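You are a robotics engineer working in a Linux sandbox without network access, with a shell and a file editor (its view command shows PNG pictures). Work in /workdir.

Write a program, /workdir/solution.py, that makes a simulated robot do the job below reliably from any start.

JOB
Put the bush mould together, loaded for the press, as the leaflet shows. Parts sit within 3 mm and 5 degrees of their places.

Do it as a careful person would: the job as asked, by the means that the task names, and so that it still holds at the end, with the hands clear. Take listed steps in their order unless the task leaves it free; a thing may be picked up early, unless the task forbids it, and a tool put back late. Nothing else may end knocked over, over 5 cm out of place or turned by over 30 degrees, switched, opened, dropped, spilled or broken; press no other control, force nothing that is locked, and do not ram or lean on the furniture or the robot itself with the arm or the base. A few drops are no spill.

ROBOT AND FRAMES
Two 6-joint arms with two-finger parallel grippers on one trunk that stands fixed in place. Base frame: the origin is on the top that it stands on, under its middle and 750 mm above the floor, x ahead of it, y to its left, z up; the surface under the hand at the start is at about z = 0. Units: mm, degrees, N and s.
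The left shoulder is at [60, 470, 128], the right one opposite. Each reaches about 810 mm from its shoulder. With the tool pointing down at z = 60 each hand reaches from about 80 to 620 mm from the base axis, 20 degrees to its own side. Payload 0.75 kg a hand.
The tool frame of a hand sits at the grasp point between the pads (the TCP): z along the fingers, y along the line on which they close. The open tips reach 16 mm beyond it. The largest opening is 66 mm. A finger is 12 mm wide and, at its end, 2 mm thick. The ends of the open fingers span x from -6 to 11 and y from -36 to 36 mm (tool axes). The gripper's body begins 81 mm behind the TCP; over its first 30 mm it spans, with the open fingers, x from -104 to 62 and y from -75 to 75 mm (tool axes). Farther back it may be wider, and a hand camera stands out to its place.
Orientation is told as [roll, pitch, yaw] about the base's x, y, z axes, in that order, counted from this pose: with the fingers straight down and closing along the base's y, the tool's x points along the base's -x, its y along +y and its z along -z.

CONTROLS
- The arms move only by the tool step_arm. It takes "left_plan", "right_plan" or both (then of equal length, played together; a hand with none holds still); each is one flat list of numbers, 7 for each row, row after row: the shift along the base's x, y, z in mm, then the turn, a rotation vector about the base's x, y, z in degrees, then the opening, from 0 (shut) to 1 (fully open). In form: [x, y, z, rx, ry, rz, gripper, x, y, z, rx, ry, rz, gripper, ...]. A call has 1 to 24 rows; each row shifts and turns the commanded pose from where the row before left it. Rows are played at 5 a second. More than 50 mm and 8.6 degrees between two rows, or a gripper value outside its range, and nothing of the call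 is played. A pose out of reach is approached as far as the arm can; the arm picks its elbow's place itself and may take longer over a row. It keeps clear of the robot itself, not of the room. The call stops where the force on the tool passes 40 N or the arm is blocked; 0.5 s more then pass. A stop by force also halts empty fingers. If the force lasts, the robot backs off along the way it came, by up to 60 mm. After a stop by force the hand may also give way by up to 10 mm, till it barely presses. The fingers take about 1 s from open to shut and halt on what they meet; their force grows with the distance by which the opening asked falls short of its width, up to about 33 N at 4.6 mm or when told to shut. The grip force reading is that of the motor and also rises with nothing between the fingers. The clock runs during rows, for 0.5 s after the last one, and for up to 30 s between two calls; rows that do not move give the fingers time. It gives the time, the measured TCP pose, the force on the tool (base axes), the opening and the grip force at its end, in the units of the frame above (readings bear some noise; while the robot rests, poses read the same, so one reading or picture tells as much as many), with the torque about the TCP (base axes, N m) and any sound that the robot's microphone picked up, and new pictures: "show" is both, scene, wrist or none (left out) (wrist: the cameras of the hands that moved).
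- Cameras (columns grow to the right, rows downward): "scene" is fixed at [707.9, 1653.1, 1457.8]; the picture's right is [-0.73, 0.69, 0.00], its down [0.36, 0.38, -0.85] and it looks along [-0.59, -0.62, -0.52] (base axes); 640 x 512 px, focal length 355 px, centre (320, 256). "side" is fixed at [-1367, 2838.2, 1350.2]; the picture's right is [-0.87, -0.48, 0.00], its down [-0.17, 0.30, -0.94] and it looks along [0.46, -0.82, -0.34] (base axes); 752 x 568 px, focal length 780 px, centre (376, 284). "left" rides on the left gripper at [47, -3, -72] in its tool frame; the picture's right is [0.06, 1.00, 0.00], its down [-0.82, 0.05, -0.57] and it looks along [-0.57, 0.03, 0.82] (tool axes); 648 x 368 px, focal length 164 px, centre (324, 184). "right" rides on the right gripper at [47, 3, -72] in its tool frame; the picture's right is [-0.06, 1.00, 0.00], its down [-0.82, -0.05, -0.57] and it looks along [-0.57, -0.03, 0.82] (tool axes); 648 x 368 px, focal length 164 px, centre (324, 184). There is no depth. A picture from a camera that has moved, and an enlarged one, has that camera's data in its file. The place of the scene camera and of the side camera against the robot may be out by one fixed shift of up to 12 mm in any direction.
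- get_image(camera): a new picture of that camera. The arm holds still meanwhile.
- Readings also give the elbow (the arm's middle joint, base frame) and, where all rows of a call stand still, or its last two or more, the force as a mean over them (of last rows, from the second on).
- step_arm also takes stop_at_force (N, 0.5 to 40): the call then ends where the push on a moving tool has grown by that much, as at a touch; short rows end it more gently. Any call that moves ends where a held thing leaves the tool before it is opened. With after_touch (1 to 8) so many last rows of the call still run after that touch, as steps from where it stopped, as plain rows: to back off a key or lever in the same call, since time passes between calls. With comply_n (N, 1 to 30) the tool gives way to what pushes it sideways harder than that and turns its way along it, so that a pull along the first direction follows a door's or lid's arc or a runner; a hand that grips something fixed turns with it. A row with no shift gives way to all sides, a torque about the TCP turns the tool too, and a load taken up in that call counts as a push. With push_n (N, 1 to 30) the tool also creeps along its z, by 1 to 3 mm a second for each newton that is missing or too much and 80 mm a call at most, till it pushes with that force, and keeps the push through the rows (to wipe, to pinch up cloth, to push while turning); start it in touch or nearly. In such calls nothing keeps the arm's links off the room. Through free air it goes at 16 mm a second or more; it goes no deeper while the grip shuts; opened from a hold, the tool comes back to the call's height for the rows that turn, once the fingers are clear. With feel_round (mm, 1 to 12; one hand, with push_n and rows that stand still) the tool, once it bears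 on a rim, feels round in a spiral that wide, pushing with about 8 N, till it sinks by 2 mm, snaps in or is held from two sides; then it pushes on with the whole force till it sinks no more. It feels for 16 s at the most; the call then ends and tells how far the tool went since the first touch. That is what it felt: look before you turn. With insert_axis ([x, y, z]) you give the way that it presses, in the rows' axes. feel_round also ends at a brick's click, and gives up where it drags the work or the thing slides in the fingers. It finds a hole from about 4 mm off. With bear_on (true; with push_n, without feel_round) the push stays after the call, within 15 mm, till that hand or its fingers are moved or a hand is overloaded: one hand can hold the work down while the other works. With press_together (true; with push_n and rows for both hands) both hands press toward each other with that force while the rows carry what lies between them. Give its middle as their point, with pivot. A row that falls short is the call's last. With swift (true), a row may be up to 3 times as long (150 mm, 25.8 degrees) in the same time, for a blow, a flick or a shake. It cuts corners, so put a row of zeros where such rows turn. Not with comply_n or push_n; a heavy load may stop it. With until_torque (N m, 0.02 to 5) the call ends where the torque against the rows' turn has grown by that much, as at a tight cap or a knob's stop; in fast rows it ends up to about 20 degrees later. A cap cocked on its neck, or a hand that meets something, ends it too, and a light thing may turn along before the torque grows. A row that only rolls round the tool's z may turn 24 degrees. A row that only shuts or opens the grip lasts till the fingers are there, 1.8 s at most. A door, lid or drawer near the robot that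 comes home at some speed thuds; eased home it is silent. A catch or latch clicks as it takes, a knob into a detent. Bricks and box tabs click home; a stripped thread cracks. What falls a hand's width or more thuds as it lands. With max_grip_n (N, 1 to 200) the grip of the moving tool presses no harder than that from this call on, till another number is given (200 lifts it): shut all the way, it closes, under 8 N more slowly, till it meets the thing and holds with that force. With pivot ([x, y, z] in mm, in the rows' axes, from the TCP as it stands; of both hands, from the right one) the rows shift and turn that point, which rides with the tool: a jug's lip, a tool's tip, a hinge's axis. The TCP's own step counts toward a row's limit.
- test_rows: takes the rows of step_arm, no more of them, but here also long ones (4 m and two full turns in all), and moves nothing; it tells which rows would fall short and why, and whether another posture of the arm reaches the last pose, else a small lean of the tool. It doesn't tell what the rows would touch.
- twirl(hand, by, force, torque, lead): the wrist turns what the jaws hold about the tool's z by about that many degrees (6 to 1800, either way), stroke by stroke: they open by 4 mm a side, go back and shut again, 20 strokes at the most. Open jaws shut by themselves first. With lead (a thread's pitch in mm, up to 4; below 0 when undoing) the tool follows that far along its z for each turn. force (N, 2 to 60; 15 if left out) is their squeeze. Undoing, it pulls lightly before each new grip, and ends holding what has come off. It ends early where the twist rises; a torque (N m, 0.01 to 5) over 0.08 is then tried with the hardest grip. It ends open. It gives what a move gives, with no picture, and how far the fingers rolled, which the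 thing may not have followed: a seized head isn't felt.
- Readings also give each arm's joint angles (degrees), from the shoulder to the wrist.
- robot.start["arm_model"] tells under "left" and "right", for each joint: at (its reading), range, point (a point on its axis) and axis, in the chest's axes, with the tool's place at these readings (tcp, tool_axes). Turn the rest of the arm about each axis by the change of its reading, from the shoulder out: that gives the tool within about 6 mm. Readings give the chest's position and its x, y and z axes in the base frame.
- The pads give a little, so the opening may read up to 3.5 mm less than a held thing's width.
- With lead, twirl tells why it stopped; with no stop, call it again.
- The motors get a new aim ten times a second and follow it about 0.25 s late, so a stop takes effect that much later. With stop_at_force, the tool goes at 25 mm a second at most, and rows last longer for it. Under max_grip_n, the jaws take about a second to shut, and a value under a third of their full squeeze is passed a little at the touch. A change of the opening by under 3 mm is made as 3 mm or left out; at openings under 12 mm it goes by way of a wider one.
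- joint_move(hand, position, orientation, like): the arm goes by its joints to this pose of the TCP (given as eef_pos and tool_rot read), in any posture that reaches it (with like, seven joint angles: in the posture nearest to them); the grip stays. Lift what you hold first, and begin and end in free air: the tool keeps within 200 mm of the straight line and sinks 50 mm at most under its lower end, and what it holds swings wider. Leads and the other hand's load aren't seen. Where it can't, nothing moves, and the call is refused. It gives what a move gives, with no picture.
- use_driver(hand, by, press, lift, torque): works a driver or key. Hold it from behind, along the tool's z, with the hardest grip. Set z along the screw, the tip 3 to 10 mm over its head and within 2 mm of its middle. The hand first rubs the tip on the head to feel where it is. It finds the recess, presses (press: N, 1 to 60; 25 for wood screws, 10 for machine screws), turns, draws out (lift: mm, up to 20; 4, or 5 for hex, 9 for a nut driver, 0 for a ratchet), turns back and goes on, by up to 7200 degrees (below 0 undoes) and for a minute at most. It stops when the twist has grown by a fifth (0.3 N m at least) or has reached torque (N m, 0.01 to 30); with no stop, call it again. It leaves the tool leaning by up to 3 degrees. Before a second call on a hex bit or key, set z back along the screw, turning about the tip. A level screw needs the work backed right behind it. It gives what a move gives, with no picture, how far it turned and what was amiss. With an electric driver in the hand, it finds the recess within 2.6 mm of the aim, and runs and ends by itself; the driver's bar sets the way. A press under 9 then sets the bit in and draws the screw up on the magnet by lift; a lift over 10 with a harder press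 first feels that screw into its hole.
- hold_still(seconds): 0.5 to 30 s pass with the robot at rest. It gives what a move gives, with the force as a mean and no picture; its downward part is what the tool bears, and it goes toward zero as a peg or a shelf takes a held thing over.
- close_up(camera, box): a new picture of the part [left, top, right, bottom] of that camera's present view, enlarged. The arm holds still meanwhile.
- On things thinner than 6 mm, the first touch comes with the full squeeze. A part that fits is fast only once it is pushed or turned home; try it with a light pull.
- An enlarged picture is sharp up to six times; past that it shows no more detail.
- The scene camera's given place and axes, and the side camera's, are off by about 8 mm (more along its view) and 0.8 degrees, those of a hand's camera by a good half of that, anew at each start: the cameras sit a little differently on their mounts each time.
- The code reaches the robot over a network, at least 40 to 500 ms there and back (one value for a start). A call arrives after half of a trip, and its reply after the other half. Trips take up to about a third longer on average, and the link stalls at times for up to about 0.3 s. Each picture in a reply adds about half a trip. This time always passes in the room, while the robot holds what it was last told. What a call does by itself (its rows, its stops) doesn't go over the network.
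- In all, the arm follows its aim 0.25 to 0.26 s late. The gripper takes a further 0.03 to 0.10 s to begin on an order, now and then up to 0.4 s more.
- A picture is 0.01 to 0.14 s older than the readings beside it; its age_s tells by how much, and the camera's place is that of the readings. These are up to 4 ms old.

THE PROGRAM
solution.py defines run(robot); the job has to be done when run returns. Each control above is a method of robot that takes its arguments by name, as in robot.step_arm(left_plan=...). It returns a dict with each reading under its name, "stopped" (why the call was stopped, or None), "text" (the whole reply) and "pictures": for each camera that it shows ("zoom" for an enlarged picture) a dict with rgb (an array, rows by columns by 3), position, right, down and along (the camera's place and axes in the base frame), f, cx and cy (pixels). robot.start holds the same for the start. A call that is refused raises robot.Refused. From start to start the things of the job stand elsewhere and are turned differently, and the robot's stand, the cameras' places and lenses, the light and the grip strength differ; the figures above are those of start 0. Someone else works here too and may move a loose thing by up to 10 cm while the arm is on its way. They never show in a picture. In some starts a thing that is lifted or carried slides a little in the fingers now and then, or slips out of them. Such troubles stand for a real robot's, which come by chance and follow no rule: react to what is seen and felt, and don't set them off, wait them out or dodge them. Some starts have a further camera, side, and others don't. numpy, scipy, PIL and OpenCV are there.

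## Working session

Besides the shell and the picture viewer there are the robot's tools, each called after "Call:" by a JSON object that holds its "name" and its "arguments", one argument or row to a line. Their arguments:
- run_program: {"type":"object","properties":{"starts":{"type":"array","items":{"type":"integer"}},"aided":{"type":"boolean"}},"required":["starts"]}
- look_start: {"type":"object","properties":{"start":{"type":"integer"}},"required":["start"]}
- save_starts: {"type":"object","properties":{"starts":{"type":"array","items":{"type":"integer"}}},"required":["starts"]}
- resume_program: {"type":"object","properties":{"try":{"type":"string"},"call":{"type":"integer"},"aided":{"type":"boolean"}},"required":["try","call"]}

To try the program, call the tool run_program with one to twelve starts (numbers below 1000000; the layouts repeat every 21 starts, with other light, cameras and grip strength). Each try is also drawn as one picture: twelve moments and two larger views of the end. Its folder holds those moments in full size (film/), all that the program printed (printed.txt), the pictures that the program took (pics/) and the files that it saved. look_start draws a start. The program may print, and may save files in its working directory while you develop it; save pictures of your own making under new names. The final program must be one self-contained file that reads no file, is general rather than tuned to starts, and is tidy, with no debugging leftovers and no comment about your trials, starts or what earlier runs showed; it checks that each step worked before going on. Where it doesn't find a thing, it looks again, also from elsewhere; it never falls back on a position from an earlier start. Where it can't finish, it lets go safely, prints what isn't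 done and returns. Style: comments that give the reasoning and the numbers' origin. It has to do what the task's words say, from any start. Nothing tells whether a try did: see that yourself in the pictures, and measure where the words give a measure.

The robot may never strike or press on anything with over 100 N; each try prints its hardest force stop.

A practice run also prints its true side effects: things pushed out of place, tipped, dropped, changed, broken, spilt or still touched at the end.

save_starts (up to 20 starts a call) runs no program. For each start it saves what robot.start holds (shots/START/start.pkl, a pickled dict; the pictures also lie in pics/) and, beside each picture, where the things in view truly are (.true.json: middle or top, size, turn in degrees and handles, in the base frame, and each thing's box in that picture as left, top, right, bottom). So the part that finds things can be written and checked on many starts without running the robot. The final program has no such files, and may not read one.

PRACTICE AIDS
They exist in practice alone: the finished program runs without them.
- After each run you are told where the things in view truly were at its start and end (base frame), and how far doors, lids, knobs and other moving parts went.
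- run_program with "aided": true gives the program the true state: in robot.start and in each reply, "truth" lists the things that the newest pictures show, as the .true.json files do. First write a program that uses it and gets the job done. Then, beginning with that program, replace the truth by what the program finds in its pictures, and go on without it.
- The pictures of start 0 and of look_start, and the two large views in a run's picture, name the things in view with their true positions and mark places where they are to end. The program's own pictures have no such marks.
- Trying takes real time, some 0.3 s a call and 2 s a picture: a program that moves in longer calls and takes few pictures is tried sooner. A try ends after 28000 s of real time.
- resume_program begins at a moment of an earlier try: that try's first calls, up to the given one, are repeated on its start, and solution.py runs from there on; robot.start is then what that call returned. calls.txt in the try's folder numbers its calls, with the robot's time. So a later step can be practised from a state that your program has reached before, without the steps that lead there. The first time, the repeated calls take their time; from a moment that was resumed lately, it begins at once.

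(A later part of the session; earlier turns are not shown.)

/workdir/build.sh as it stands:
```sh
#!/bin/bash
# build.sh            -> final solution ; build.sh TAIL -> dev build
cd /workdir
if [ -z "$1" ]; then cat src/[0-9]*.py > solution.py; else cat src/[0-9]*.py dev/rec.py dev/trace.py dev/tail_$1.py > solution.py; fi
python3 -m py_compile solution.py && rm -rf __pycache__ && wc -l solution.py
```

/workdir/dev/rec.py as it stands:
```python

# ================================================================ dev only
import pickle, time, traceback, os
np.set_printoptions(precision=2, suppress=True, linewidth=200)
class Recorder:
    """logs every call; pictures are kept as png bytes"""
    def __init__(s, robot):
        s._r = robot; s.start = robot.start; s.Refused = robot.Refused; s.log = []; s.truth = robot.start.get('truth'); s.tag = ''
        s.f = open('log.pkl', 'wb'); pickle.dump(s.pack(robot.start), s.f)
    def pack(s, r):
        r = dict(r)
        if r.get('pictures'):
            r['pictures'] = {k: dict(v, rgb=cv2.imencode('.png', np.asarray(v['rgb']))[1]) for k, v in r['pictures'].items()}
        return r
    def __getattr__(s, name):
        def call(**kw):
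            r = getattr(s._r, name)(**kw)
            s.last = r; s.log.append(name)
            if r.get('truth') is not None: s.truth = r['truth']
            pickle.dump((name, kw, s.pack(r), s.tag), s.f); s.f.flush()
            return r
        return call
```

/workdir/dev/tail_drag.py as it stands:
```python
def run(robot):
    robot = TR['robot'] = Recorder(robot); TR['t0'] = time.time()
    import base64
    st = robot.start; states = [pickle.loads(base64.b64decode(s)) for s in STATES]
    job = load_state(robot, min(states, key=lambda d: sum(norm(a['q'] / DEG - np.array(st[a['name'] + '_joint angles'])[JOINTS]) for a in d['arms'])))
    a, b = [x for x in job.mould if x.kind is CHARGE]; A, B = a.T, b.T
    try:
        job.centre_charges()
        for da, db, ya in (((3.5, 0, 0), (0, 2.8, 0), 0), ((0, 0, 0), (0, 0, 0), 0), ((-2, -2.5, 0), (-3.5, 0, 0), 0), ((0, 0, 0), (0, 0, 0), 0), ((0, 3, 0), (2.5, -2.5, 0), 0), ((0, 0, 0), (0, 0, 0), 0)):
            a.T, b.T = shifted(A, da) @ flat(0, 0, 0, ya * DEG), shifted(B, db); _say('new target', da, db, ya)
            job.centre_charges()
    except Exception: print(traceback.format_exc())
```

Call:
{"name": "resume_program", "arguments": {
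  "try": "023_start18",
  "call": 485,
  "aided": true
}}

```text
start 18: the program ran to its end; ended at 1370 s after 309 calls; force stops 0; side effects: none; picture: runs/034_start18/film.png
truly, at the start (base frame, mm): mould base middle [310.0, -5.0, 12.0], turned -88.0 degrees; guide pin middle [406.0, 77.0, 50.0], turned -80.0 degrees; guide pin middle [441.0, -128.0, 50.0], turned -80.0 degrees; core pin middle [428.0, 256.0, 20.0], turned -6.0 degrees; inner tube middle [280.0, 242.0, 12.0], turned 132.0 degrees; outer shell middle [197.0, -104.0, 12.0], turned -167.0 degrees; core pin middle [478.0, 161.0, 20.0], turned -158.0 degrees; inner tube middle [317.0, 138.0, 12.0], turned -72.0 degrees; outer shell middle [370.0, 146.0, 12.0], turned -105.0 degrees; core pin middle [231.0, 61.0, 20.0], turned -146.0 degrees; inner tube middle [376.0, 288.0, 12.0], turned -146.0 degrees; outer shell middle [208.0, 217.0, 12.0], turned 12.0 degrees; cavity plate middle [140.0, -288.0, 12.0], turned -157.0 degrees; pot plate middle [319.0, -282.0, 10.0], turned -103.0 degrees; rubber charge middle [154.0, -2.0, 6.0], turned 156.0 degrees; rubber charge middle [135.0, 109.0, 6.0], turned 16.0 degrees
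truly, at the end (base frame, mm): mould base middle [310.0, -5.0, 12.0], turned -88.0 degrees; guide pin middle [308.0, 81.0, 51.0], turned -99.0 degrees; guide pin middle [313.0, -91.0, 51.0], turned -74.0 degrees; cavity plate middle [311.0, -5.0, 36.0], turned -88.0 degrees; pot plate middle [310.0, -5.0, 58.0], turned -88.0 degrees; rubber charge middle [312.0, -33.0, 58.0], turned -88.0 degrees; rubber charge middle [308.0, 22.0, 58.0], turned 92.0 degrees; plunger plate middle [428.0, -331.0, 11.0], turned -94.0 degrees; pin block middle [424.0, -25.0, 10.0], turned -80.0 degrees; leaflet middle [606.0, -72.0, 133.0], turned -88.0 degrees; set button middle [301.0, 357.0, 6.0], turned -80.0 degrees; set button middle [235.0, 357.0, 6.0], turned -40.0 degrees; spacer ring middle [367.0, 404.0, 5.0], turned -90.0 degrees; set button middle [301.0, 421.0, 6.0], turned -105.0 degrees; set button middle [235.0, 421.0, 6.0], turned -65.0 degrees; spacer ring middle [427.0, 404.0, 5.0], turned -90.0 degrees
```

Call:
{"name": "resume_program", "arguments": {
  "try": "023_start16",
  "call": 672,
  "aided": true
}}

```text
start 16: the program ran to its end; ended at 1764 s after 282 calls; force stops 0; side effects: none; picture: runs/035_start16/film.png
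truly, at the start (base frame, mm): mould base middle [305.0, -27.0, 12.0], turned -84.0 degrees; guide pin middle [415.0, 74.0, 50.0], turned -90.0 degrees; guide pin middle [415.0, -134.0, 50.0], turned -90.0 degrees; core pin middle [106.0, -45.0, 20.0], turned 160.0 degrees; inner tube middle [37.0, 71.0, 12.0], turned 42.0 degrees; outer shell middle [256.0, 170.0, 12.0], turned 106.0 degrees; core pin middle [363.0, -170.0, 20.0], turned 0.0 degrees; inner tube middle [219.0, -32.0, 12.0], turned -142.0 degrees; outer shell middle [174.0, 26.0, 12.0], turned 145.0 degrees; core pin middle [322.0, 148.0, 20.0], turned -74.0 degrees; inner tube middle [482.0, 316.0, 12.0], turned -179.0 degrees; outer shell middle [313.0, 269.0, 12.0], turned 78.0 degrees; cavity plate middle [99.0, -223.0, 12.0], turned 3.0 degrees; pot plate middle [296.0, -309.0, 10.0], turned -102.0 degrees; rubber charge middle [434.0, 234.0, 6.0], turned -102.0 degrees; rubber charge middle [153.0, 322.0, 6.0], turned -89.0 degrees
truly, at the end (base frame, mm): mould base middle [305.0, -27.0, 12.0], turned -84.0 degrees; guide pin middle [297.0, 58.0, 51.0], turned -96.0 degrees; guide pin middle [314.0, -113.0, 51.0], turned -75.0 degrees; outer shell middle [302.0, 19.0, 36.0], turned 105.0 degrees; core pin middle [305.0, -27.0, 27.0], turned 23.0 degrees; inner tube middle [310.0, -74.0, 36.0], turned -135.0 degrees; outer shell middle [311.0, -75.0, 36.0], turned 162.0 degrees; core pin middle [310.0, -74.0, 27.0], turned -112.0 degrees; inner tube middle [305.0, -27.0, 36.0], turned 127.0 degrees; outer shell middle [305.0, -27.0, 36.0], turned 171.0 degrees; cavity plate middle [306.0, -27.0, 36.0], turned 96.0 degrees; pot plate middle [305.0, -28.0, 58.0], turned -85.0 degrees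; rubber charge middle [309.0, -56.0, 58.0], turned -84.0 degrees; rubber charge middle [303.0, -1.0, 58.0], turned -84.0 degrees; plunger plate middle [442.0, -308.0, 11.0], turned -83.0 degrees; set button middle [235.0, 357.0, 6.0], turned -40.0 degrees
```

```bash
cd /workdir; for r in $(ls -d runs/* | tail -2); do echo $r; grep -v -E "step off|travel off" $r/trace.txt | sed 's/  */ /g; s/ true .*//; s/^\[[^]]*\]//' | tr -d '\n' | sed 's/new target/\nNEW/g; s/CHARGES//g; s/dragged/ D/g'; echo; done
```

```text
runs/034_start18
  [([-0.6, -0.4], -0.2), ([0.6, -0.0], 0.2)] 
NEW (3.5, 0, 0) (0, 2.8, 0) 0  [([-4.0, -0.3], -0.3), ([0.7, -2.8], 0.1)]  D [4. 0.3 0. ]  [([-1.1, 0.3], -0.1), ([1.6, -3.0], 0.0)]  D [-1.6 3. 0. ]  [([-1.2, 0.2], -0.2), ([1.0, -2.0], 0.1)]  D [-1. 2. 0.]  [([-1.3, 0.2], -0.1), ([1.0, -0.1], -0.3)] 
NEW (0, 0, 0) (0, 0, 0) 0  [([2.2, 0.2], -0.1), ([1.0, 2.7], -0.2)]  D [-1. -2.7 0. ]  [([2.8, 0.2], -0.2), ([-0.3, -0.3], 0.3)]  D [-2.8 -0.2 0. ]  [([1.4, -0.3], -0.3), ([-0.2, -0.4], 0.2)] 
NEW (-2, -2.5, 0) (-3.5, 0, 0) 0  [([3.4, 2.2], -0.3), ([3.3, -0.3], 0.0)]  D [-3.4 -2.2 0. ]  [([1.0, 1.3], -0.9), ([3.0, -0.4], 0.1)]  D [-3. 0.4 0. ]  [([0.9, 1.1], -1.0), ([0.1, -0.4], -0.3)] 
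NEW (0, 0, 0) (0, 0, 0) 0  [([-1.2, -1.4], -1.0), ([-3.5, -0.3], -0.2)]  D [3.5 0.3 0. ]  [([-0.5, -1.4], -1.0), ([-1.1, -0.6], 0.2)] 
NEW (0, 3, 0) (2.5, -2.5, 0) 0  [([-0.6, -4.4], -1.0), ([-3.7, 1.8], 0.2)]  D [0.6 4.4 0. ]  [([-1.3, -1.8], 0.1), ([-3.5, 1.9], 0.2)]  D [ 3.5 -1.9 0. ]  [([-1.0, -1.8], 0.1), ([0.1, 1.1], 0.7)]  D [1. 1.8 0. ]  [([0.2, -0.1], 0.1), ([-0.0, 1.1], 0.9)] 
NEW (0, 0, 0) (0, 0, 0) 0  [([0.2, 2.9], 0.3), ([2.5, -1.3], 0.9)]  D [-0.2 -2.9 0. ]  [([-0.0, 1.2], -0.1), ([2.6, -1.3], 0.9)]  D [-2.6 1.3 0. ]  [([-0.2, 1.2], -0.2), ([0.9, -1.3], 0.7)]
runs/035_start16
  [([0.5, 0.2], -0.2), ([-0.6, -0.0], -0.0)] 
NEW (3.5, 0, 0) (0, 2.8, 0) 0  [([-3.1, 0.2], -0.2), ([-0.7, -2.9], -0.1)]  D [ 3.1 -0.2 0. ]  [([-0.5, -0.4], -0.1), ([-0.6, -2.9], -0.1)]  D [0.6 2.9 0. ]  [([-1.2, -0.4], -0.1), ([-1.4, -2.4], 0.1)]  D [1.4 2.4 0. ]  [([-0.9, -0.3], -0.1), ([0.6, -0.6], -0.5)] 
NEW (0, 0, 0) (0, 0, 0) 0  [([2.6, -0.3], -0.1), ([0.5, 2.2], -0.5)]  D [-2.6 0.3 0. ]  [([-0.1, 0.3], -0.6), ([0.3, 2.3], -0.5)]  D [-0.3 -2.3 0. ]  [([-0.1, 0.3], -0.6), ([-0.3, 0.7], 0.3)] 
NEW (-2, -2.5, 0) (-3.5, 0, 0) 0  [([1.8, 2.8], -0.6), ([3.2, 0.7], 0.3)]  D [-1.8 -2.8 0. ]  [([0.1, 1.6], -1.4), ([3.3, 0.7], 0.3)]  D [-3.3 -0.7 0. ]  [([0.1, 1.6], -1.4), ([0.2, -0.2], 0.1)] 
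NEW (0, 0, 0) (0, 0, 0) 0  [([-1.8, -0.9], -1.4), ([-3.3, -0.2], 0.1)]  D [3.3 0.2 0. ]  [([-1.3, -0.8], -1.4), ([0.3, 0.3], 0.1)] 
NEW (0, 3, 0) (2.5, -2.5, 0) 0  [([-1.4, -3.8], -1.4), ([-2.2, 2.8], 0.1)]  D [1.4 3.8 0. ]  [([-1.6, -1.0], -0.2), ([-2.2, 2.8], 0.2)]  D [ 2.2 -2.8 0. ]  [([-0.9, -1.1], 0.4), ([0.9, 0.7], 0.4)] 
NEW (0, 0, 0) (0, 0, 0) 0  [([-0.9, 1.9], 0.4), ([3.5, -1.8], 0.4)]  D [-3.5 1.8 0. ]  [([-1.8, 1.9], 0.3), ([0.6, -0.2], 0.4)]  D [ 1.8 -1.9 0. ]  [([0.0, 0.8], 0.3), ([1.3, -0.3], 0.4)]
```

```bash
cd /workdir; ./build.sh; diff dev/final_028.py solution.py; awk 'length>130 {print FILENAME": "FNR": "length}' solution.py
```

```text
1848 solution.py
432a433,436
>     def align(self, seen, known):
>         """Take it that the camera is off, where it has a thing at `seen` that stands at `known`."""
>         self.tool, self.camera = (known @ inverse(seen) @ T for T in (self.tool, self.camera))
> 
1648c1652,1653
<         options, ahead = [], min(slant, 20 * DEG)       # farther on the fingers come into view
---
>         # Only so far ahead of the tool's axis is there neither the picture's rim nor a finger.
>         options, ahead = [], np.clip(slant, 8 * DEG, 20 * DEG)
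1653a1659,1660
>         if not any(options):
>             raise Surprise("neither camera gets a view of the mould")
1674a1682,1705
>     def measure_charges(self):
>         """Where each charge in the pot lies, and the shift that would take it to its place.
> 
>         From one side the pot's dark walls can pass for a charge's edge, so it is seen from two.
>         """
>         members = [body for body in self.mould if body.kind is not CHARGE]
>         base, views = self.base, []
>         seats = [base @ body.T for body in self.mould if body.kind is CHARGE]
>         pot = apply(base @ top_plate(members).T, cuboid((-65, 65), (-28, 28), (0, 10)).corners)
>         for slant in (8, -8):
>             option = self.viewpoints(pot.mean(0), slant * DEG)[0]
>             self.travel(option.arm, option.tool)
>             views.append(option.arm.picture(pot, 6))
>             views[-1].align(self.look_at_mould(views[-1], members, Body(CHARGE, seats[-1])), base)
>         others = [Body(body.kind, base @ body.T) for body in members]
>         spread = np.r_[0.4 * DEG, 0.4 * DEG, 4 * DEG, 2.5, 2.5, 0.5]
>         # The pot leaves a charge 5 mm of play lengthwise and 4 mm across.
>         starts = [flat(x, y) for x in (-5, -2.5, 0, 2.5, 5) for y in (-3, 0, 3)]
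>         found = [best(fit(CHARGE.shape, seat @ start, views, spread, 1.5, 0.25, others) for start in starts).T
>                  for seat in seats]
>         if any(abs(wrap(yaw_of(T) - yaw_of(seat))) > 5 * DEG for T, seat in zip(found, seats)):
>             print("A rubber charge lies more than 5 degrees askew in the pot.")
>         return [(T, (seat - T)[:3, 3] * (1, 1, 0)) for T, seat in zip(found, seats)]
> 
1681,1692c1712,1739
<         for option in sorted(filter(None, options), key=lambda option: -option.ease)[:1]:
<             arm, tool = option.arm, option.tool
<             arm.grip = 0
<             self.travel(arm, shifted(tool, 30 * UP))
<             arm.approach(shifted(tool, 4 * UP), [TIP], 1.5)
<             arm.step(shifted(tool, -2 * UP), [TIP], False, 2)
<             begin = arm.tool()
<             for lead in range(3, 9):    # the soft wrist pulls with about 1 N for each mm of lead
<                 if (arm.tool() - begin)[:3, 3] @ unit(shift) < norm(shift) - 0.5:
<                     arm.step(shifted(arm.tool(), lead * unit(shift)), [TIP], False, 2)
<             arm.relax()
<             arm.slide(shifted(arm.tool(), 25 * UP), free=False)
---
>         if not any(options):
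>             return
>         arm, tool = easiest(options).arm, easiest(options).tool
>         arm.grip = 0
>         self.travel(arm, shifted(tool, 30 * UP))
>         arm.approach(shifted(tool, 4 * UP), [TIP], 1.5)
>         arm.step(shifted(tool, -2 * UP), [TIP], False, 2)
>         # The soft joints pull with about 1 N for each mm of lead, so it is built up by a mm at a time.
>         goal, lead = shifted(arm.tool(), shift), np.zeros(3)
>         for _ in range(10):
>             arm.step(shifted(goal, lead), [TIP], False, 2.5)
>             miss = (apply(goal, TIP) - apply(arm.tool(), TIP)) * (1, 1, 0)
>             if norm(miss) < 0.7:
>                 break
>             lead += miss / max(1.0, norm(miss))
>         arm.relax()
>         arm.slide(shifted(arm.tool(), 25 * UP), free=False)
> 
>     def centre_charges(self):
>         """Letting go of one charge can shift the other, so each time all are measured. They are
>         brought to within 2 of the 3 mm allowed, since the plunger plate may still shift the pot."""
>         for drags_left in reversed(range(12)):
>             T, shift = max(self.measure_charges(), key=lambda found: norm(found[1]))
>             if norm(shift) < 2:
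>                 return
>             if drags_left:
>                 self.drag(T, shift)
>         print("A rubber charge still lies %.1f mm off its place." % norm(shift))
1696c1743
<         kind, in_pot = place.kind, False
---
>         kind = place.kind
1698,1699c1745
<         options = self.viewpoints((self.base @ place.T)[:3, 3], (8 if kind is CHARGE else 45) * DEG)
<         for option in options[:5 if kind is CHARGE else 3]:
---
>         for option in self.viewpoints((self.base @ place.T)[:3, 3], (8 if kind is CHARGE else 45) * DEG)[:3]:
1705c1751,1753
<             if norm(off[3:]) < (2 if kind is CHARGE else 2.5) and norm(off[:2] if kind.is_round else off[:3]) < 4 * DEG:
---
>             if kind is CHARGE and abs(off[5]) < 2:      # on the pot's floor no fingers get round it again
>                 return self.centre_charges()
>             if norm(off[3:]) < 2.5 and norm(off[:2] if kind.is_round else off[:3]) < 4 * DEG:
1707,1711d1754
<             if kind is CHARGE and abs(off[5]) < 2:
<                 in_pot = True
<                 self.drag(self.base @ match.T, -self.base[:3, :3] @ off[3:] * (1, 1, 0))
<         if in_pot:      # where no fingers get it out again
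<             return print("A rubber charge may lie more than 3 mm off its place.")
solution.py: 1171: 131
```

```bash
cd /workdir; ls; wc -l solution.py; awk 'length>125{print FILENAME": "FNR": "length}' solution.py; sed -n 1160,1180p solution.py; cat build.sh
```

```text
build.sh
dev
drag.sh
pics
resume.sh
runs
shots
solution.py
src
start0
tools
1848 solution.py
solution.py: 1171: 131
solution.py: 1220: 126
solution.py: 1382: 127
solution.py: 1555: 130
solution.py: 1570: 128
solution.py: 1674: 128
        """Each camera sees its side of the bench strip by strip, from other places each time.

        The fingers are in the picture's lower half, so the upper one is taken, enlarged twice.
        """
        ahead, aside, inward = ((0, 200, 0), (-25, 130, 25), (20, 290, -20))[self.surveys % 3]
        self.surveys += 1
        views, half = [], np.array([WIDTH, HEIGHT]) / 4
        for arm in sorted(self.arms, key=lambda arm: arm is not self.active):
            arm.grip = MAX_OPENING
            for x, lean in ((390, 25), (370, 0), (230, 0), (130, -8), (125, -30)):
                T = pose(attitude(-arm.side * inward * DEG, lean * DEG), (x + ahead, arm.side * aside, 200))
                if arm.solve(T) is not None and Obstacles(solids_of(self.bodies())).clearance(hand_solids(T, MAX_OPENING)) > ROOMY:
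                    self.travel(arm, T)
                    views += [arm.enlarged(half * (i, 1) + (shift, 0), half) for i, shift in ((1, 12), (3, -12))]
        return views

    def recognise(self, kind, starts, views, count, reach=2.5, within=()):
        """Up to `count` things of a kind that the views show near the poses `starts`."""
        known = self.bodies()
        taken, found = [body for body in known if body not in within], []
        matches = [fit(kind.shape, T, views, LYING_FLAT, reach, 0.7, known)
#!/bin/bash
# build.sh            -> final solution ; build.sh TAIL -> dev build
cd /workdir
if [ -z "$1" ]; then cat src/[0-9]*.py > solution.py; else cat src/[0-9]*.py dev/rec.py dev/trace.py dev/tail_$1.py > solution.py; fi
python3 -m py_compile solution.py && rm -rf __pycache__ && wc -l solution.py
```

```bash
cd /workdir; sed -n 1,470p solution.py
```

```text
"""Put the bush mould together as its leaflet shows.

The parts have under a millimetre of play, while the arms' readings are off by several. So the
hands' cameras first calibrate the arms on the mould base, then survey the bench. Each part is
measured before it is gripped, seen in one picture with the mould before it goes in, lowered
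gently, and measured again where it sits. Whatever fails is tried again from what is then seen.
"""
import itertools

import cv2
import numpy as np
from scipy.fft import fft2, ifft2
from scipy.optimize import least_squares, lsq_linear
from scipy.spatial import ConvexHull
from scipy.spatial.transform import Rotation

# ---------------------------------------------------------------- poses (4 x 4, mm, radians)

DEG = np.pi / 180
UP = np.array([0.0, 0.0, 1.0])
FINGERS_DOWN = np.diag([-1.0, 1.0, -1.0])


class Trouble(Exception):
    """A step didn't work; the message says what was seen or felt."""


class Surprise(Trouble):
    """Things don't stand as they were last seen, so the bench has to be looked over again."""


def turn(vector):
    return cv2.Rodrigues(np.array(vector, float))[0]


def pose(R=np.eye(3), p=(0, 0, 0)):
    T = np.eye(4)
    T[:3, :3], T[:3, 3] = R, p
    return T


def flat(x, y, z=0.0, yaw=0.0):
    return pose(turn(yaw * UP), (x, y, z))


def inverse(T):
    return pose(T[:3, :3].T, -T[:3, :3].T @ T[:3, 3])


def apply(T, points):
    return np.asarray(points, float) @ T[:3, :3].T + T[:3, 3]


def nudge(T, x):
    """T turned about its own origin by x[:3] and shifted by x[3:], both in the outer axes."""
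    return pose(turn(x[:3]) @ T[:3, :3], T[:3, 3] + x[3:])


def shifted(T, shift):
    return pose(T[:3, :3], T[:3, 3] + shift)


def gap(A, B):
    """The nudge that takes B to A."""
    R = Rotation.from_matrix(A[:3, :3] @ B[:3, :3].T)
    return np.r_[R.as_rotvec(), A[:3, 3] - B[:3, 3]]


def norm(v):
    return float(np.linalg.norm(v))


def unit(v):
    return v / np.maximum(np.linalg.norm(v, axis=-1, keepdims=True), 1e-9)


def yaw_of(T):
    return np.arctan2(T[1, 0], T[0, 0])


def tilt_of(T):
    """Angle between a body's z and the vertical, whichever end is up."""
    return np.arccos(min(1.0, abs(T[2, 2])))


def wrap(angle, period=2 * np.pi):
    return (angle + period / 2) % period - period / 2


def facing(T, like):
    """The pose of a thing that is the same turned by 180 degrees, turned to be nearest to `like`."""
    return T if T[:3, 0] @ like[:3, 0] > 0 else T @ flat(0, 0, 0, np.pi)


def attitude(yaw, lean):
    """Tool axes: the camera looks towards `yaw`, and the fingers lean that way by `lean`."""
    return turn(yaw * UP) @ turn([0, -lean, 0]) @ FINGERS_DOWN


# ---------------------------------------------------------------- shapes

class Solid:
    """A convex body as half spaces: for lines of sight and for clearances."""

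    def __init__(self, corners):
        self.corners = np.array(corners, float)
        hull = ConvexHull(self.corners)
        planes = np.unique(hull.equations.round(4), axis=0)
        self.normals, self.offsets = planes[:, :3], planes[:, 3]
        # Points every 7 mm along the hull's edges: nothing here is thin enough to slip between.
        pairs = {pair for face in hull.simplices for pair in itertools.combinations(sorted(face), 2)}
        self.points = np.unique(np.vstack([np.linspace(a, b, int(norm(b - a) / 7) + 2)
                                           for a, b in self.corners[list(pairs)]]).round(1), axis=0)
        self.middle = (self.corners.min(0) + self.corners.max(0)) / 2
        self.radius = np.linalg.norm(self.corners - self.middle, axis=1).max()

    def distance(self, points):
        """Never more than the true distance; negative inside."""
        return (points @ self.normals.T + self.offsets).max(-1)

    def hides(self, eye, points):
        start = self.normals @ eye + self.offsets - 0.3
        slope = (points - eye) @ self.normals.T
        with np.errstate(divide="ignore", invalid="ignore"):
            t = -start / slope
        enter = np.where(slope < 0, t, 0).max(-1)
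        leave = np.where(slope >= 0, t, 1).min(-1)
        # A ray counts as free over its last 2 mm, where things rest on each other.
        return enter < np.minimum(leave, 1 - 2 / np.linalg.norm(points - eye, axis=-1))


def cuboid(xs, ys, zs):
    return Solid(list(itertools.product(xs, ys, zs)))


def post(*sections):
    """The hull of level circles, each given as (x, z, radius)."""
    return Solid([(x + r * np.cos(a), r * np.sin(a), z) for x, z, r in sections for a in np.arange(12) * 30 * DEG])


def solids_of(bodies):
    return [(solid, body.T) for body in bodies for solid in body.shape.solids]


def in_sight(eye, points, solids):
    seen = np.ones(len(points), bool)
    if not (len(points) and solids):
        return seen
    # Only solids whose bounding ball meets a ray need the full test.
    towards = np.array([T[:3, :3] @ solid.middle + T[:3, 3] for solid, T in solids]) - eye
    passing = (towards ** 2).sum(1) - np.maximum((unit(points - eye) @ towards.T).max(0), 0) ** 2
    for (solid, T), square in zip(solids, passing):
        if square < solid.radius ** 2:
            back = inverse(T)
            seen[seen] = ~solid.hides(apply(back, eye), apply(back, points[seen]))
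    return seen


class Shape:
    """What a thing shows as edges in a picture, sampled about every `pitch` mm.

    A sample is a point, the edge's direction there and the outward normals of the two faces
    that meet; it is in view when either face is. Rounded edges move with the eye.
    """

    def __init__(self, pitch):
        self.pitch = pitch
        self.sharp, self.rounded = np.zeros((0, 4, 3)), np.zeros((0, 5, 3))
        self.solids = []

    def _along(self, a, b, *more):
        a, b = np.array(a, float), np.array(b, float)
        count = max(3, int(norm(b - a) / self.pitch))
        points = a + (np.arange(count)[:, None] + 0.5) / count * (b - a)
        return np.stack(np.broadcast_arrays(points, unit(b - a), *map(np.array, more)), 1)

    def line(self, a, b, face, other):
        self.sharp = np.vstack([self.sharp, self._along(a, b, face, other)])

    def fillet(self, a, b, radius, face=(0, 0, 0), other=(0, 0, 0)):
        """A rounded edge round the axis a-b; without faces, both sides of a barrel."""
        for side in (radius, -radius):
            self.rounded = np.vstack([self.rounded, self._along(a, b, face, other, (side, 0, 0))])

    def ring(self, centre, radius, slope=0.0, other=0.0):
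        """A level circle between faces whose normals lie `slope` and `other` out from +z."""
        count = int(np.clip(2 * np.pi * radius / self.pitch, 16, 60))
        a = np.arange(count) * 2 * np.pi / count
        out = np.c_[np.cos(a), np.sin(a), 0 * a]
        faces = [np.sin(s) * out + np.cos(s) * UP for s in (slope, other)]
        self.sharp = np.vstack([self.sharp, np.stack(
            [np.array(centre) + radius * out, np.cross(UP, out), *faces], 1)])

    def box(self, length, width, low, high, foot=True):
        corners = np.array([(1, 1, 0), (1, -1, 0), (-1, -1, 0), (-1, 1, 0)]) * [length / 2, width / 2, 0]
        faces = np.array([(1, 0, 0), (0, -1, 0), (-1, 0, 0), (0, 1, 0)], float)
        for i in range(4):
            a, b = corners[i], corners[(i + 1) % 4]
            self.line(a + high * UP, b + high * UP, UP, faces[i])
            self.line(a + low * UP, a + high * UP, faces[i], faces[i - 1])
            if foot:
                self.line(a + low * UP, b + low * UP, -UP, faces[i])
        self.solids.append(cuboid((-length / 2, length / 2), (-width / 2, width / 2), (low, high)))

    def edges(self, eye):
        """Points and directions of the edges that face `eye` (in the thing's own frame)."""
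        s, r = self.sharp, self.rounded
        sight = unit(eye - s[:, 0])
        facing = np.maximum((sight * s[:, 2]).sum(1), (sight * s[:, 3]).sum(1)) > 0.05
        out = unit(np.cross(r[:, 1], eye - r[:, 0])) * np.sign(r[:, 4, :1])
        radius = np.abs(r[:, 4, :1])
        # Seen from a finite distance the outline lies a little towards the eye.
        across = np.cross(np.cross(r[:, 1], eye - r[:, 0]), r[:, 1])
        out = unit(out + radius * across / ((across ** 2).sum(1, keepdims=True) + 1e-9))
        outline = np.minimum((out * r[:, 2]).sum(1), (out * r[:, 3]).sum(1)) >= 0
        points = np.vstack([s[facing, 0], (r[:, 0] + radius * out)[outline]])
        along = np.vstack([s[facing, 1], r[outline, 1]])
        # An edge within 11 degrees of the line of sight shrinks to a few pixels and tells nothing.
        broadside = np.abs((unit(eye - points) * along).sum(1)) < 0.98
        return points[broadside], along[broadside]

    def corners(self):
        return np.vstack([solid.corners for solid in self.solids] or [self.sharp[:, 0]])


class Assembly(Shape):
    """Bodies that move as one and hide each other's edges."""

    def __init__(self, members):
        super().__init__(0)
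        self.members = members

    def corners(self):
        return np.vstack([apply(body.T, body.shape.corners()) for body in self.members])

    def edges(self, eye):
        found = []
        for body in self.members:
            points, along = body.shape.edges(apply(inverse(body.T), eye))
            points, along = apply(body.T, points), along @ body.T[:3, :3].T
            seen = in_sight(eye, points, solids_of(other for other in self.members if other is not body))
            found.append((points[seen], along[seen]))
        return (np.vstack(column) for column in zip(*found))


class Turned(Shape):
    """A pin or sleeve along z about its middle, the same at both ends."""

    def __init__(self, diameter, length, chamfer, bore=0.0):
        super().__init__(max(1.0, length / 40))
        r, h, self.bore = diameter / 2, length / 2, bore
        for end, slopes in ((1, (0, 45 * DEG, 90 * DEG)), (-1, (180 * DEG, 135 * DEG, 90 * DEG))):
            self.ring((0, 0, end * h), r - chamfer, slopes[0], slopes[1])
            self.ring((0, 0, end * (h - chamfer)), r, slopes[1], slopes[2])
            if bore:
                self.ring((0, 0, end * h), bore / 2 + chamfer, slopes[0], slopes[0])
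                self.ring((0, 0, end * (h - chamfer)), bore / 2, slopes[0], slopes[0])
        self.fillet((0, 0, chamfer - h), (0, 0, h - chamfer), r)
        self.solids.append(post((0, -h, r), (0, h, r)))

    def edges(self, eye):
        """The bore's far end shows through its near one: on a black part, the clearest edge."""
        points, along = super().edges(eye)
        far = self.sharp[(np.abs(np.linalg.norm(self.sharp[:, 0, :2], axis=1) - self.bore / 2) < 0.01)
                         & (self.sharp[:, 0, 2] * eye[2] < 0)]
        rays = eye - far[:, 0]
        near = far[:, 0] - 2 * far[:, 0, 2:] * rays / rays[:, 2:]
        far = far[np.linalg.norm(near[:, :2], axis=1) < self.bore / 2 - 0.3]
        return np.vstack([points, far[:, 0]]), np.vstack([along, far[:, 1]])


def plate_shape(length, width, low, high, holes):
    shape = Shape(3.0)
    shape.box(length, width, low, high)
    shape.pitch = 1.8
    for x, diameter in holes:
        shape.ring((x, 0, high), diameter / 2)
    return shape


def slab_shape(size, radius):
    """A block with rounded edges, about its middle."""
    shape, half = Shape(1.5), np.array(size) / 2
    for i, j, k in ((0, 1, 2), (1, 2, 0), (2, 0, 1)):
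        for a, b in itertools.product((-1, 1), repeat=2):
            along, face, other = np.eye(3)[i], a * np.eye(3)[j], b * np.eye(3)[k]
            middle, reach = (face + other) * (half - radius), along * (half - radius)
            shape.fillet(middle - reach, middle + reach, radius, face, other)
    shape.solids.append(cuboid(*zip(-half, half)))
    return shape


# ---------------------------------------------------------------- the gripper, in the tool frame

MAX_OPENING = 66.0
TIP = np.array([2.9, 0.0, 14.9])    # middle between the fingertips, triangulated from pictures
# A finger's sections as (z, half width, inner y, outer y), y counted from its tip's inner face;
# measured in side views taken by the other hand.
FINGER_SECTIONS = np.array([(16, 6, 0, 2.5), (-4, 12, 1, 11), (-24, 20, 2.5, 21),
                            (-44, 29, 3.5, 25), (-58, 29, 4, 25), (-75, 21, 4, 25)])
FINGER = Solid([(TIP[0] + side * half, y, z) for z, half, inner, outer in FINGER_SECTIONS
                for side in (-1, 1) for y in (inner, outer)])
# Behind the fingers: their rail, the camera, the housing opposite it and the wrist.
HAND = [cuboid((-35, 25), (-75, 75), (-105, -72)), cuboid((25, 62), (-15, 15), (-110, -65)),
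        cuboid((-104, -35), (-25, 25), (-135, -81)), cuboid((-45, 45), (-50, 50), (-240, -105))]


def finger_frames(opening):
    """Where FINGER sits in the tool frame, and its mirror image."""
    return [pose(np.diag([1.0, side, 1.0]), (0, side * opening / 2, 0)) for side in (1, -1)]


def fingertips_shape(opening):
    """The outline of both fingertips as the hand's own camera sees it."""
    shape = Shape(1.0)
    outline = np.array([(-10.66, 2.31, -10), (-2.12, 0, 14.9), (7.92, 0, 14.9),
                        (7.92, 1.52, 14.9), (12.83, 12.71, -10)])
    for frame in finger_frames(opening):
        points = apply(frame, outline)
        for i in (0, 1, 3):
            shape.line(points[i], points[i + 1], -UP, -UP)
    return shape

# ---------------------------------------------------------------- the kit
# Sizes are those of the kit's parts, measured in enlarged pictures to about 0.2 mm.

class Kind:
    """A sort of thing. Its frame is at its middle, z up as it sits in the mould.

    `bite` is how far down from its top the fingertips take it; `weight` is in N; `gripped` is
    the shape of a soft thing between the fingers.
    """

    def __init__(self, name, shape, bite=0.0, weight=0.0, colour=None, is_round=False, gripped=None):
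        self.name, self.shape, self.bite, self.weight = name, shape, bite, weight
        self.colour, self.is_round, self.gripped = colour, is_round, gripped or shape
        self.length, self.width, self.height = np.ptp(shape.corners(), axis=0)
        self.rest = flat(0, 0, -shape.corners()[:, 2].min())


class Body:
    def __init__(self, kind, T):
        self.kind, self.shape, self.T = kind, kind.shape, T


GUIDE_X, CORE_X, CHARGE_X = (86, -86), (47, 0, -47), (28.5, -28.5)
HOLE_DEPTH, POT_DEPTH, POT = 16.5, 16.0, (119.5, 37.2)


def holes(xs, diameter):
    return [(x, diameter) for x in xs]


def pot_plate_shape():
    shape, (x, y) = plate_shape(204, 56, -10, 10, holes(GUIDE_X, 17.4)), np.array(POT) / 2
    rim = np.array([(x, y, 10), (x, -y, 10), (-x, -y, 10), (-x, y, 10)])
    for i in range(4):
        shape.line(rim[i - 1], rim[i], UP, UP)
    shape.solids = [cuboid((-102, 102), (-28, 28), (-10, 10 - POT_DEPTH))]
    for side in (1, -1):
        shape.solids += [cuboid((side * x, side * 102), (-28, 28), (-10, 10)),
                         cuboid((-x, x), (side * y, side * 28), (-10, 10))]
    return shape


def plunger_plate_shape():
    shape = plate_shape(204, 56, 1, 11, holes(GUIDE_X, 17.4))
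    shape.solids.append(cuboid((-59, 59), (-18, 18), (-11, 1)))
    return shape


def leaflet_shape():
    """An A3 sheet with a printed frame, leaning back on a prop; x points away from the reader."""
    shape, rise, front = Shape(4.0), unit(np.array([135.0, 0, 265])), (-0.89, 0, 0.45)
    for margin in (0, 8.5):
        ends = [margin * rise + (0, side * (210 - margin), 0) for side in (1, -1)]
        shape.line(*ends, front, front)
        for end in ends:
            shape.line(end, end + 250 * rise, front, front)
    shape.solids.append(Solid([(x, y, z) for x, z in ((-3, 0), (132, 265), (193, 0)) for y in (-213, 213)]))
    return shape


def solid_shape(*solids):
    shape = Shape(0)
    shape.solids = list(solids)
    return shape


BASE = Kind("mould base", plate_shape(220, 90, -12, 12, holes(GUIDE_X, 16.9) + holes(CORE_X, 12.9)))
GUIDE_PIN = Kind("guide pin", Turned(16, 87, 2.5), 20, 1.3, is_round=True)
CORE_PIN = Kind("core pin", Turned(12, 40.5, 1.5), 16, is_round=True)
TUBE = Kind("inner tube", Turned(19, 24, 0.65, 12.6), 14, colour="brass", is_round=True)
SHELL = Kind("outer shell", Turned(36, 24, 0.85, 30.3), 9, colour="black", is_round=True)
CAVITY_PLATE = Kind("cavity plate", plate_shape(204, 56, -12, 12, holes(GUIDE_X, 17.4) + holes(CORE_X, 37.4)), 18, 4.9)
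POT_PLATE = Kind("pot plate", pot_plate_shape(), 16, 4.4)
PLUNGER_PLATE = Kind("plunger plate", plunger_plate_shape(), 14, 4.4)
CHARGE = Kind("rubber charge", slab_shape((52, 29, 12), 2), 6.5, colour="black", gripped=slab_shape((52, 28.35, 12), 2))
LEAFLET = Kind("leaflet", leaflet_shape())
BLOCK = Kind("pin block", plate_shape(250, 48, -10, 10, []))
BLOCK_PLACES = [flat(x, 0, -4 + GUIDE_PIN.height / 2) for x in (104, -104)]
MAST = Kind("mast", solid_shape(post((0, 0, 49), (0, 52, 49)), post((0, 50, 43), (0, 118, 34)),
                                post((0, 100, 24), (-150, 620, 24))))
# With the margin that the robot's own guard keeps round it, as test_rows tells it.
ARM_FOOT = Kind("arm's foot", solid_shape(post((0, 0, 112), (0, 110, 112), (0, 145, 100), (0, 185, 76), (0, 205, 40))))
# ---------------------------------------------------------------- pictures

WIDTH, HEIGHT, FOCAL = 648, 368, 163.5      # a hand camera's whole picture
FAINT = 2.5     # grey levels a pixel: an edge this steep counts half (grain is about 0.7)


class View:
    """One picture with the arm's state. Its camera pose follows the arm's calibration."""

    def __init__(self, arm, picture):
        self.arm, self.q, self.opening = arm, arm.q.copy(), arm.opening
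        self.f, self.centre = picture["f"], np.array([picture["cx"], picture["cy"]]) - 0.5
        self.rgb = np.asarray(picture["rgb"])
        self.smooth = cv2.GaussianBlur(self.rgb.astype(np.float32), (0, 0), 0.7)
        self.update()
        # Which pixels show no finger, with room for the camera's place being a little off.
        self.free = np.ones((HEIGHT, WIDTH), np.uint8)
        for frame in finger_frames(self.opening):
            outline = self.project(apply(self.tool @ frame, FINGER.points[FINGER.points[:, 2] > -50]))
            cv2.fillConvexPoly(self.free, cv2.convexHull(outline.astype(np.int32)), 0)
        self.free = cv2.erode(self.free, np.ones((int(self.f / 50) + 3,) * 2))
        self.table = np.percentile(self.smooth[::8, ::8].reshape(-1, 3), 75, axis=0) + 1

    def update(self):
        self.tool = self.arm.tool(self.q)
        self.camera = self.tool @ self.arm.mount

    def align(self, seen, known):
        """Take it that the camera is off, where it has a thing at `seen` that stands at `known`."""
        self.tool, self.camera = (known @ inverse(seen) @ T for T in (self.tool, self.camera))

    def pixels(self, local):
        return local[..., :2] / np.maximum(local[..., 2:], 1.0) * self.f + self.centre

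    def project(self, points):
        return self.pixels(apply(inverse(self.camera), points))

    def scale(self, points):
        """Pixels to a millimetre at these points."""
        return self.f / np.maximum((points - self.camera[:3, 3]) @ self.camera[:3, 2], 20)

    def ground(self, uv, height):
        """Where the rays through these pixels meet a level plane (3 m off, near the horizon)."""
        rays = unit(np.c_[(uv - self.centre) / self.f, np.ones(len(uv))]) @ self.camera[:3, :3].T
        return self.camera[:2, 3] + rays[:, :2] * (height - self.camera[2, 3]) / np.minimum(rays[:, 2:], -0.08)

    def covers(self, points):
        local = apply(inverse(self.camera), points)
        uv = self.pixels(local)
        return local[:, 2].max() > 20 and (uv.max(0) > 0).all() and (uv.min(0) < (WIDTH, HEIGHT)).all()

    def sees(self, points, others=()):
        """Which points lie in the picture and behind neither a finger nor one of `others`."""
        uv = self.project(points)
        free = ((uv > 2) & (uv < (WIDTH - 3, HEIGHT - 3))).all(-1)
        fingers = [(FINGER, self.tool @ frame) for frame in finger_frames(self.opening)]
        free[free] = in_sight(self.camera[:3, 3], points[free], fingers + solids_of(others))
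        return free

    def samples(self, shape, T, others):
        """The edge points of a shape at T that show here, and their normals in the picture."""
        points, along = shape.edges(apply(inverse(T), self.camera[:3, 3]))
        points, along = apply(T, points), along @ T[:3, :3].T
        if others is not None:
            seen = self.sees(points, others)
```

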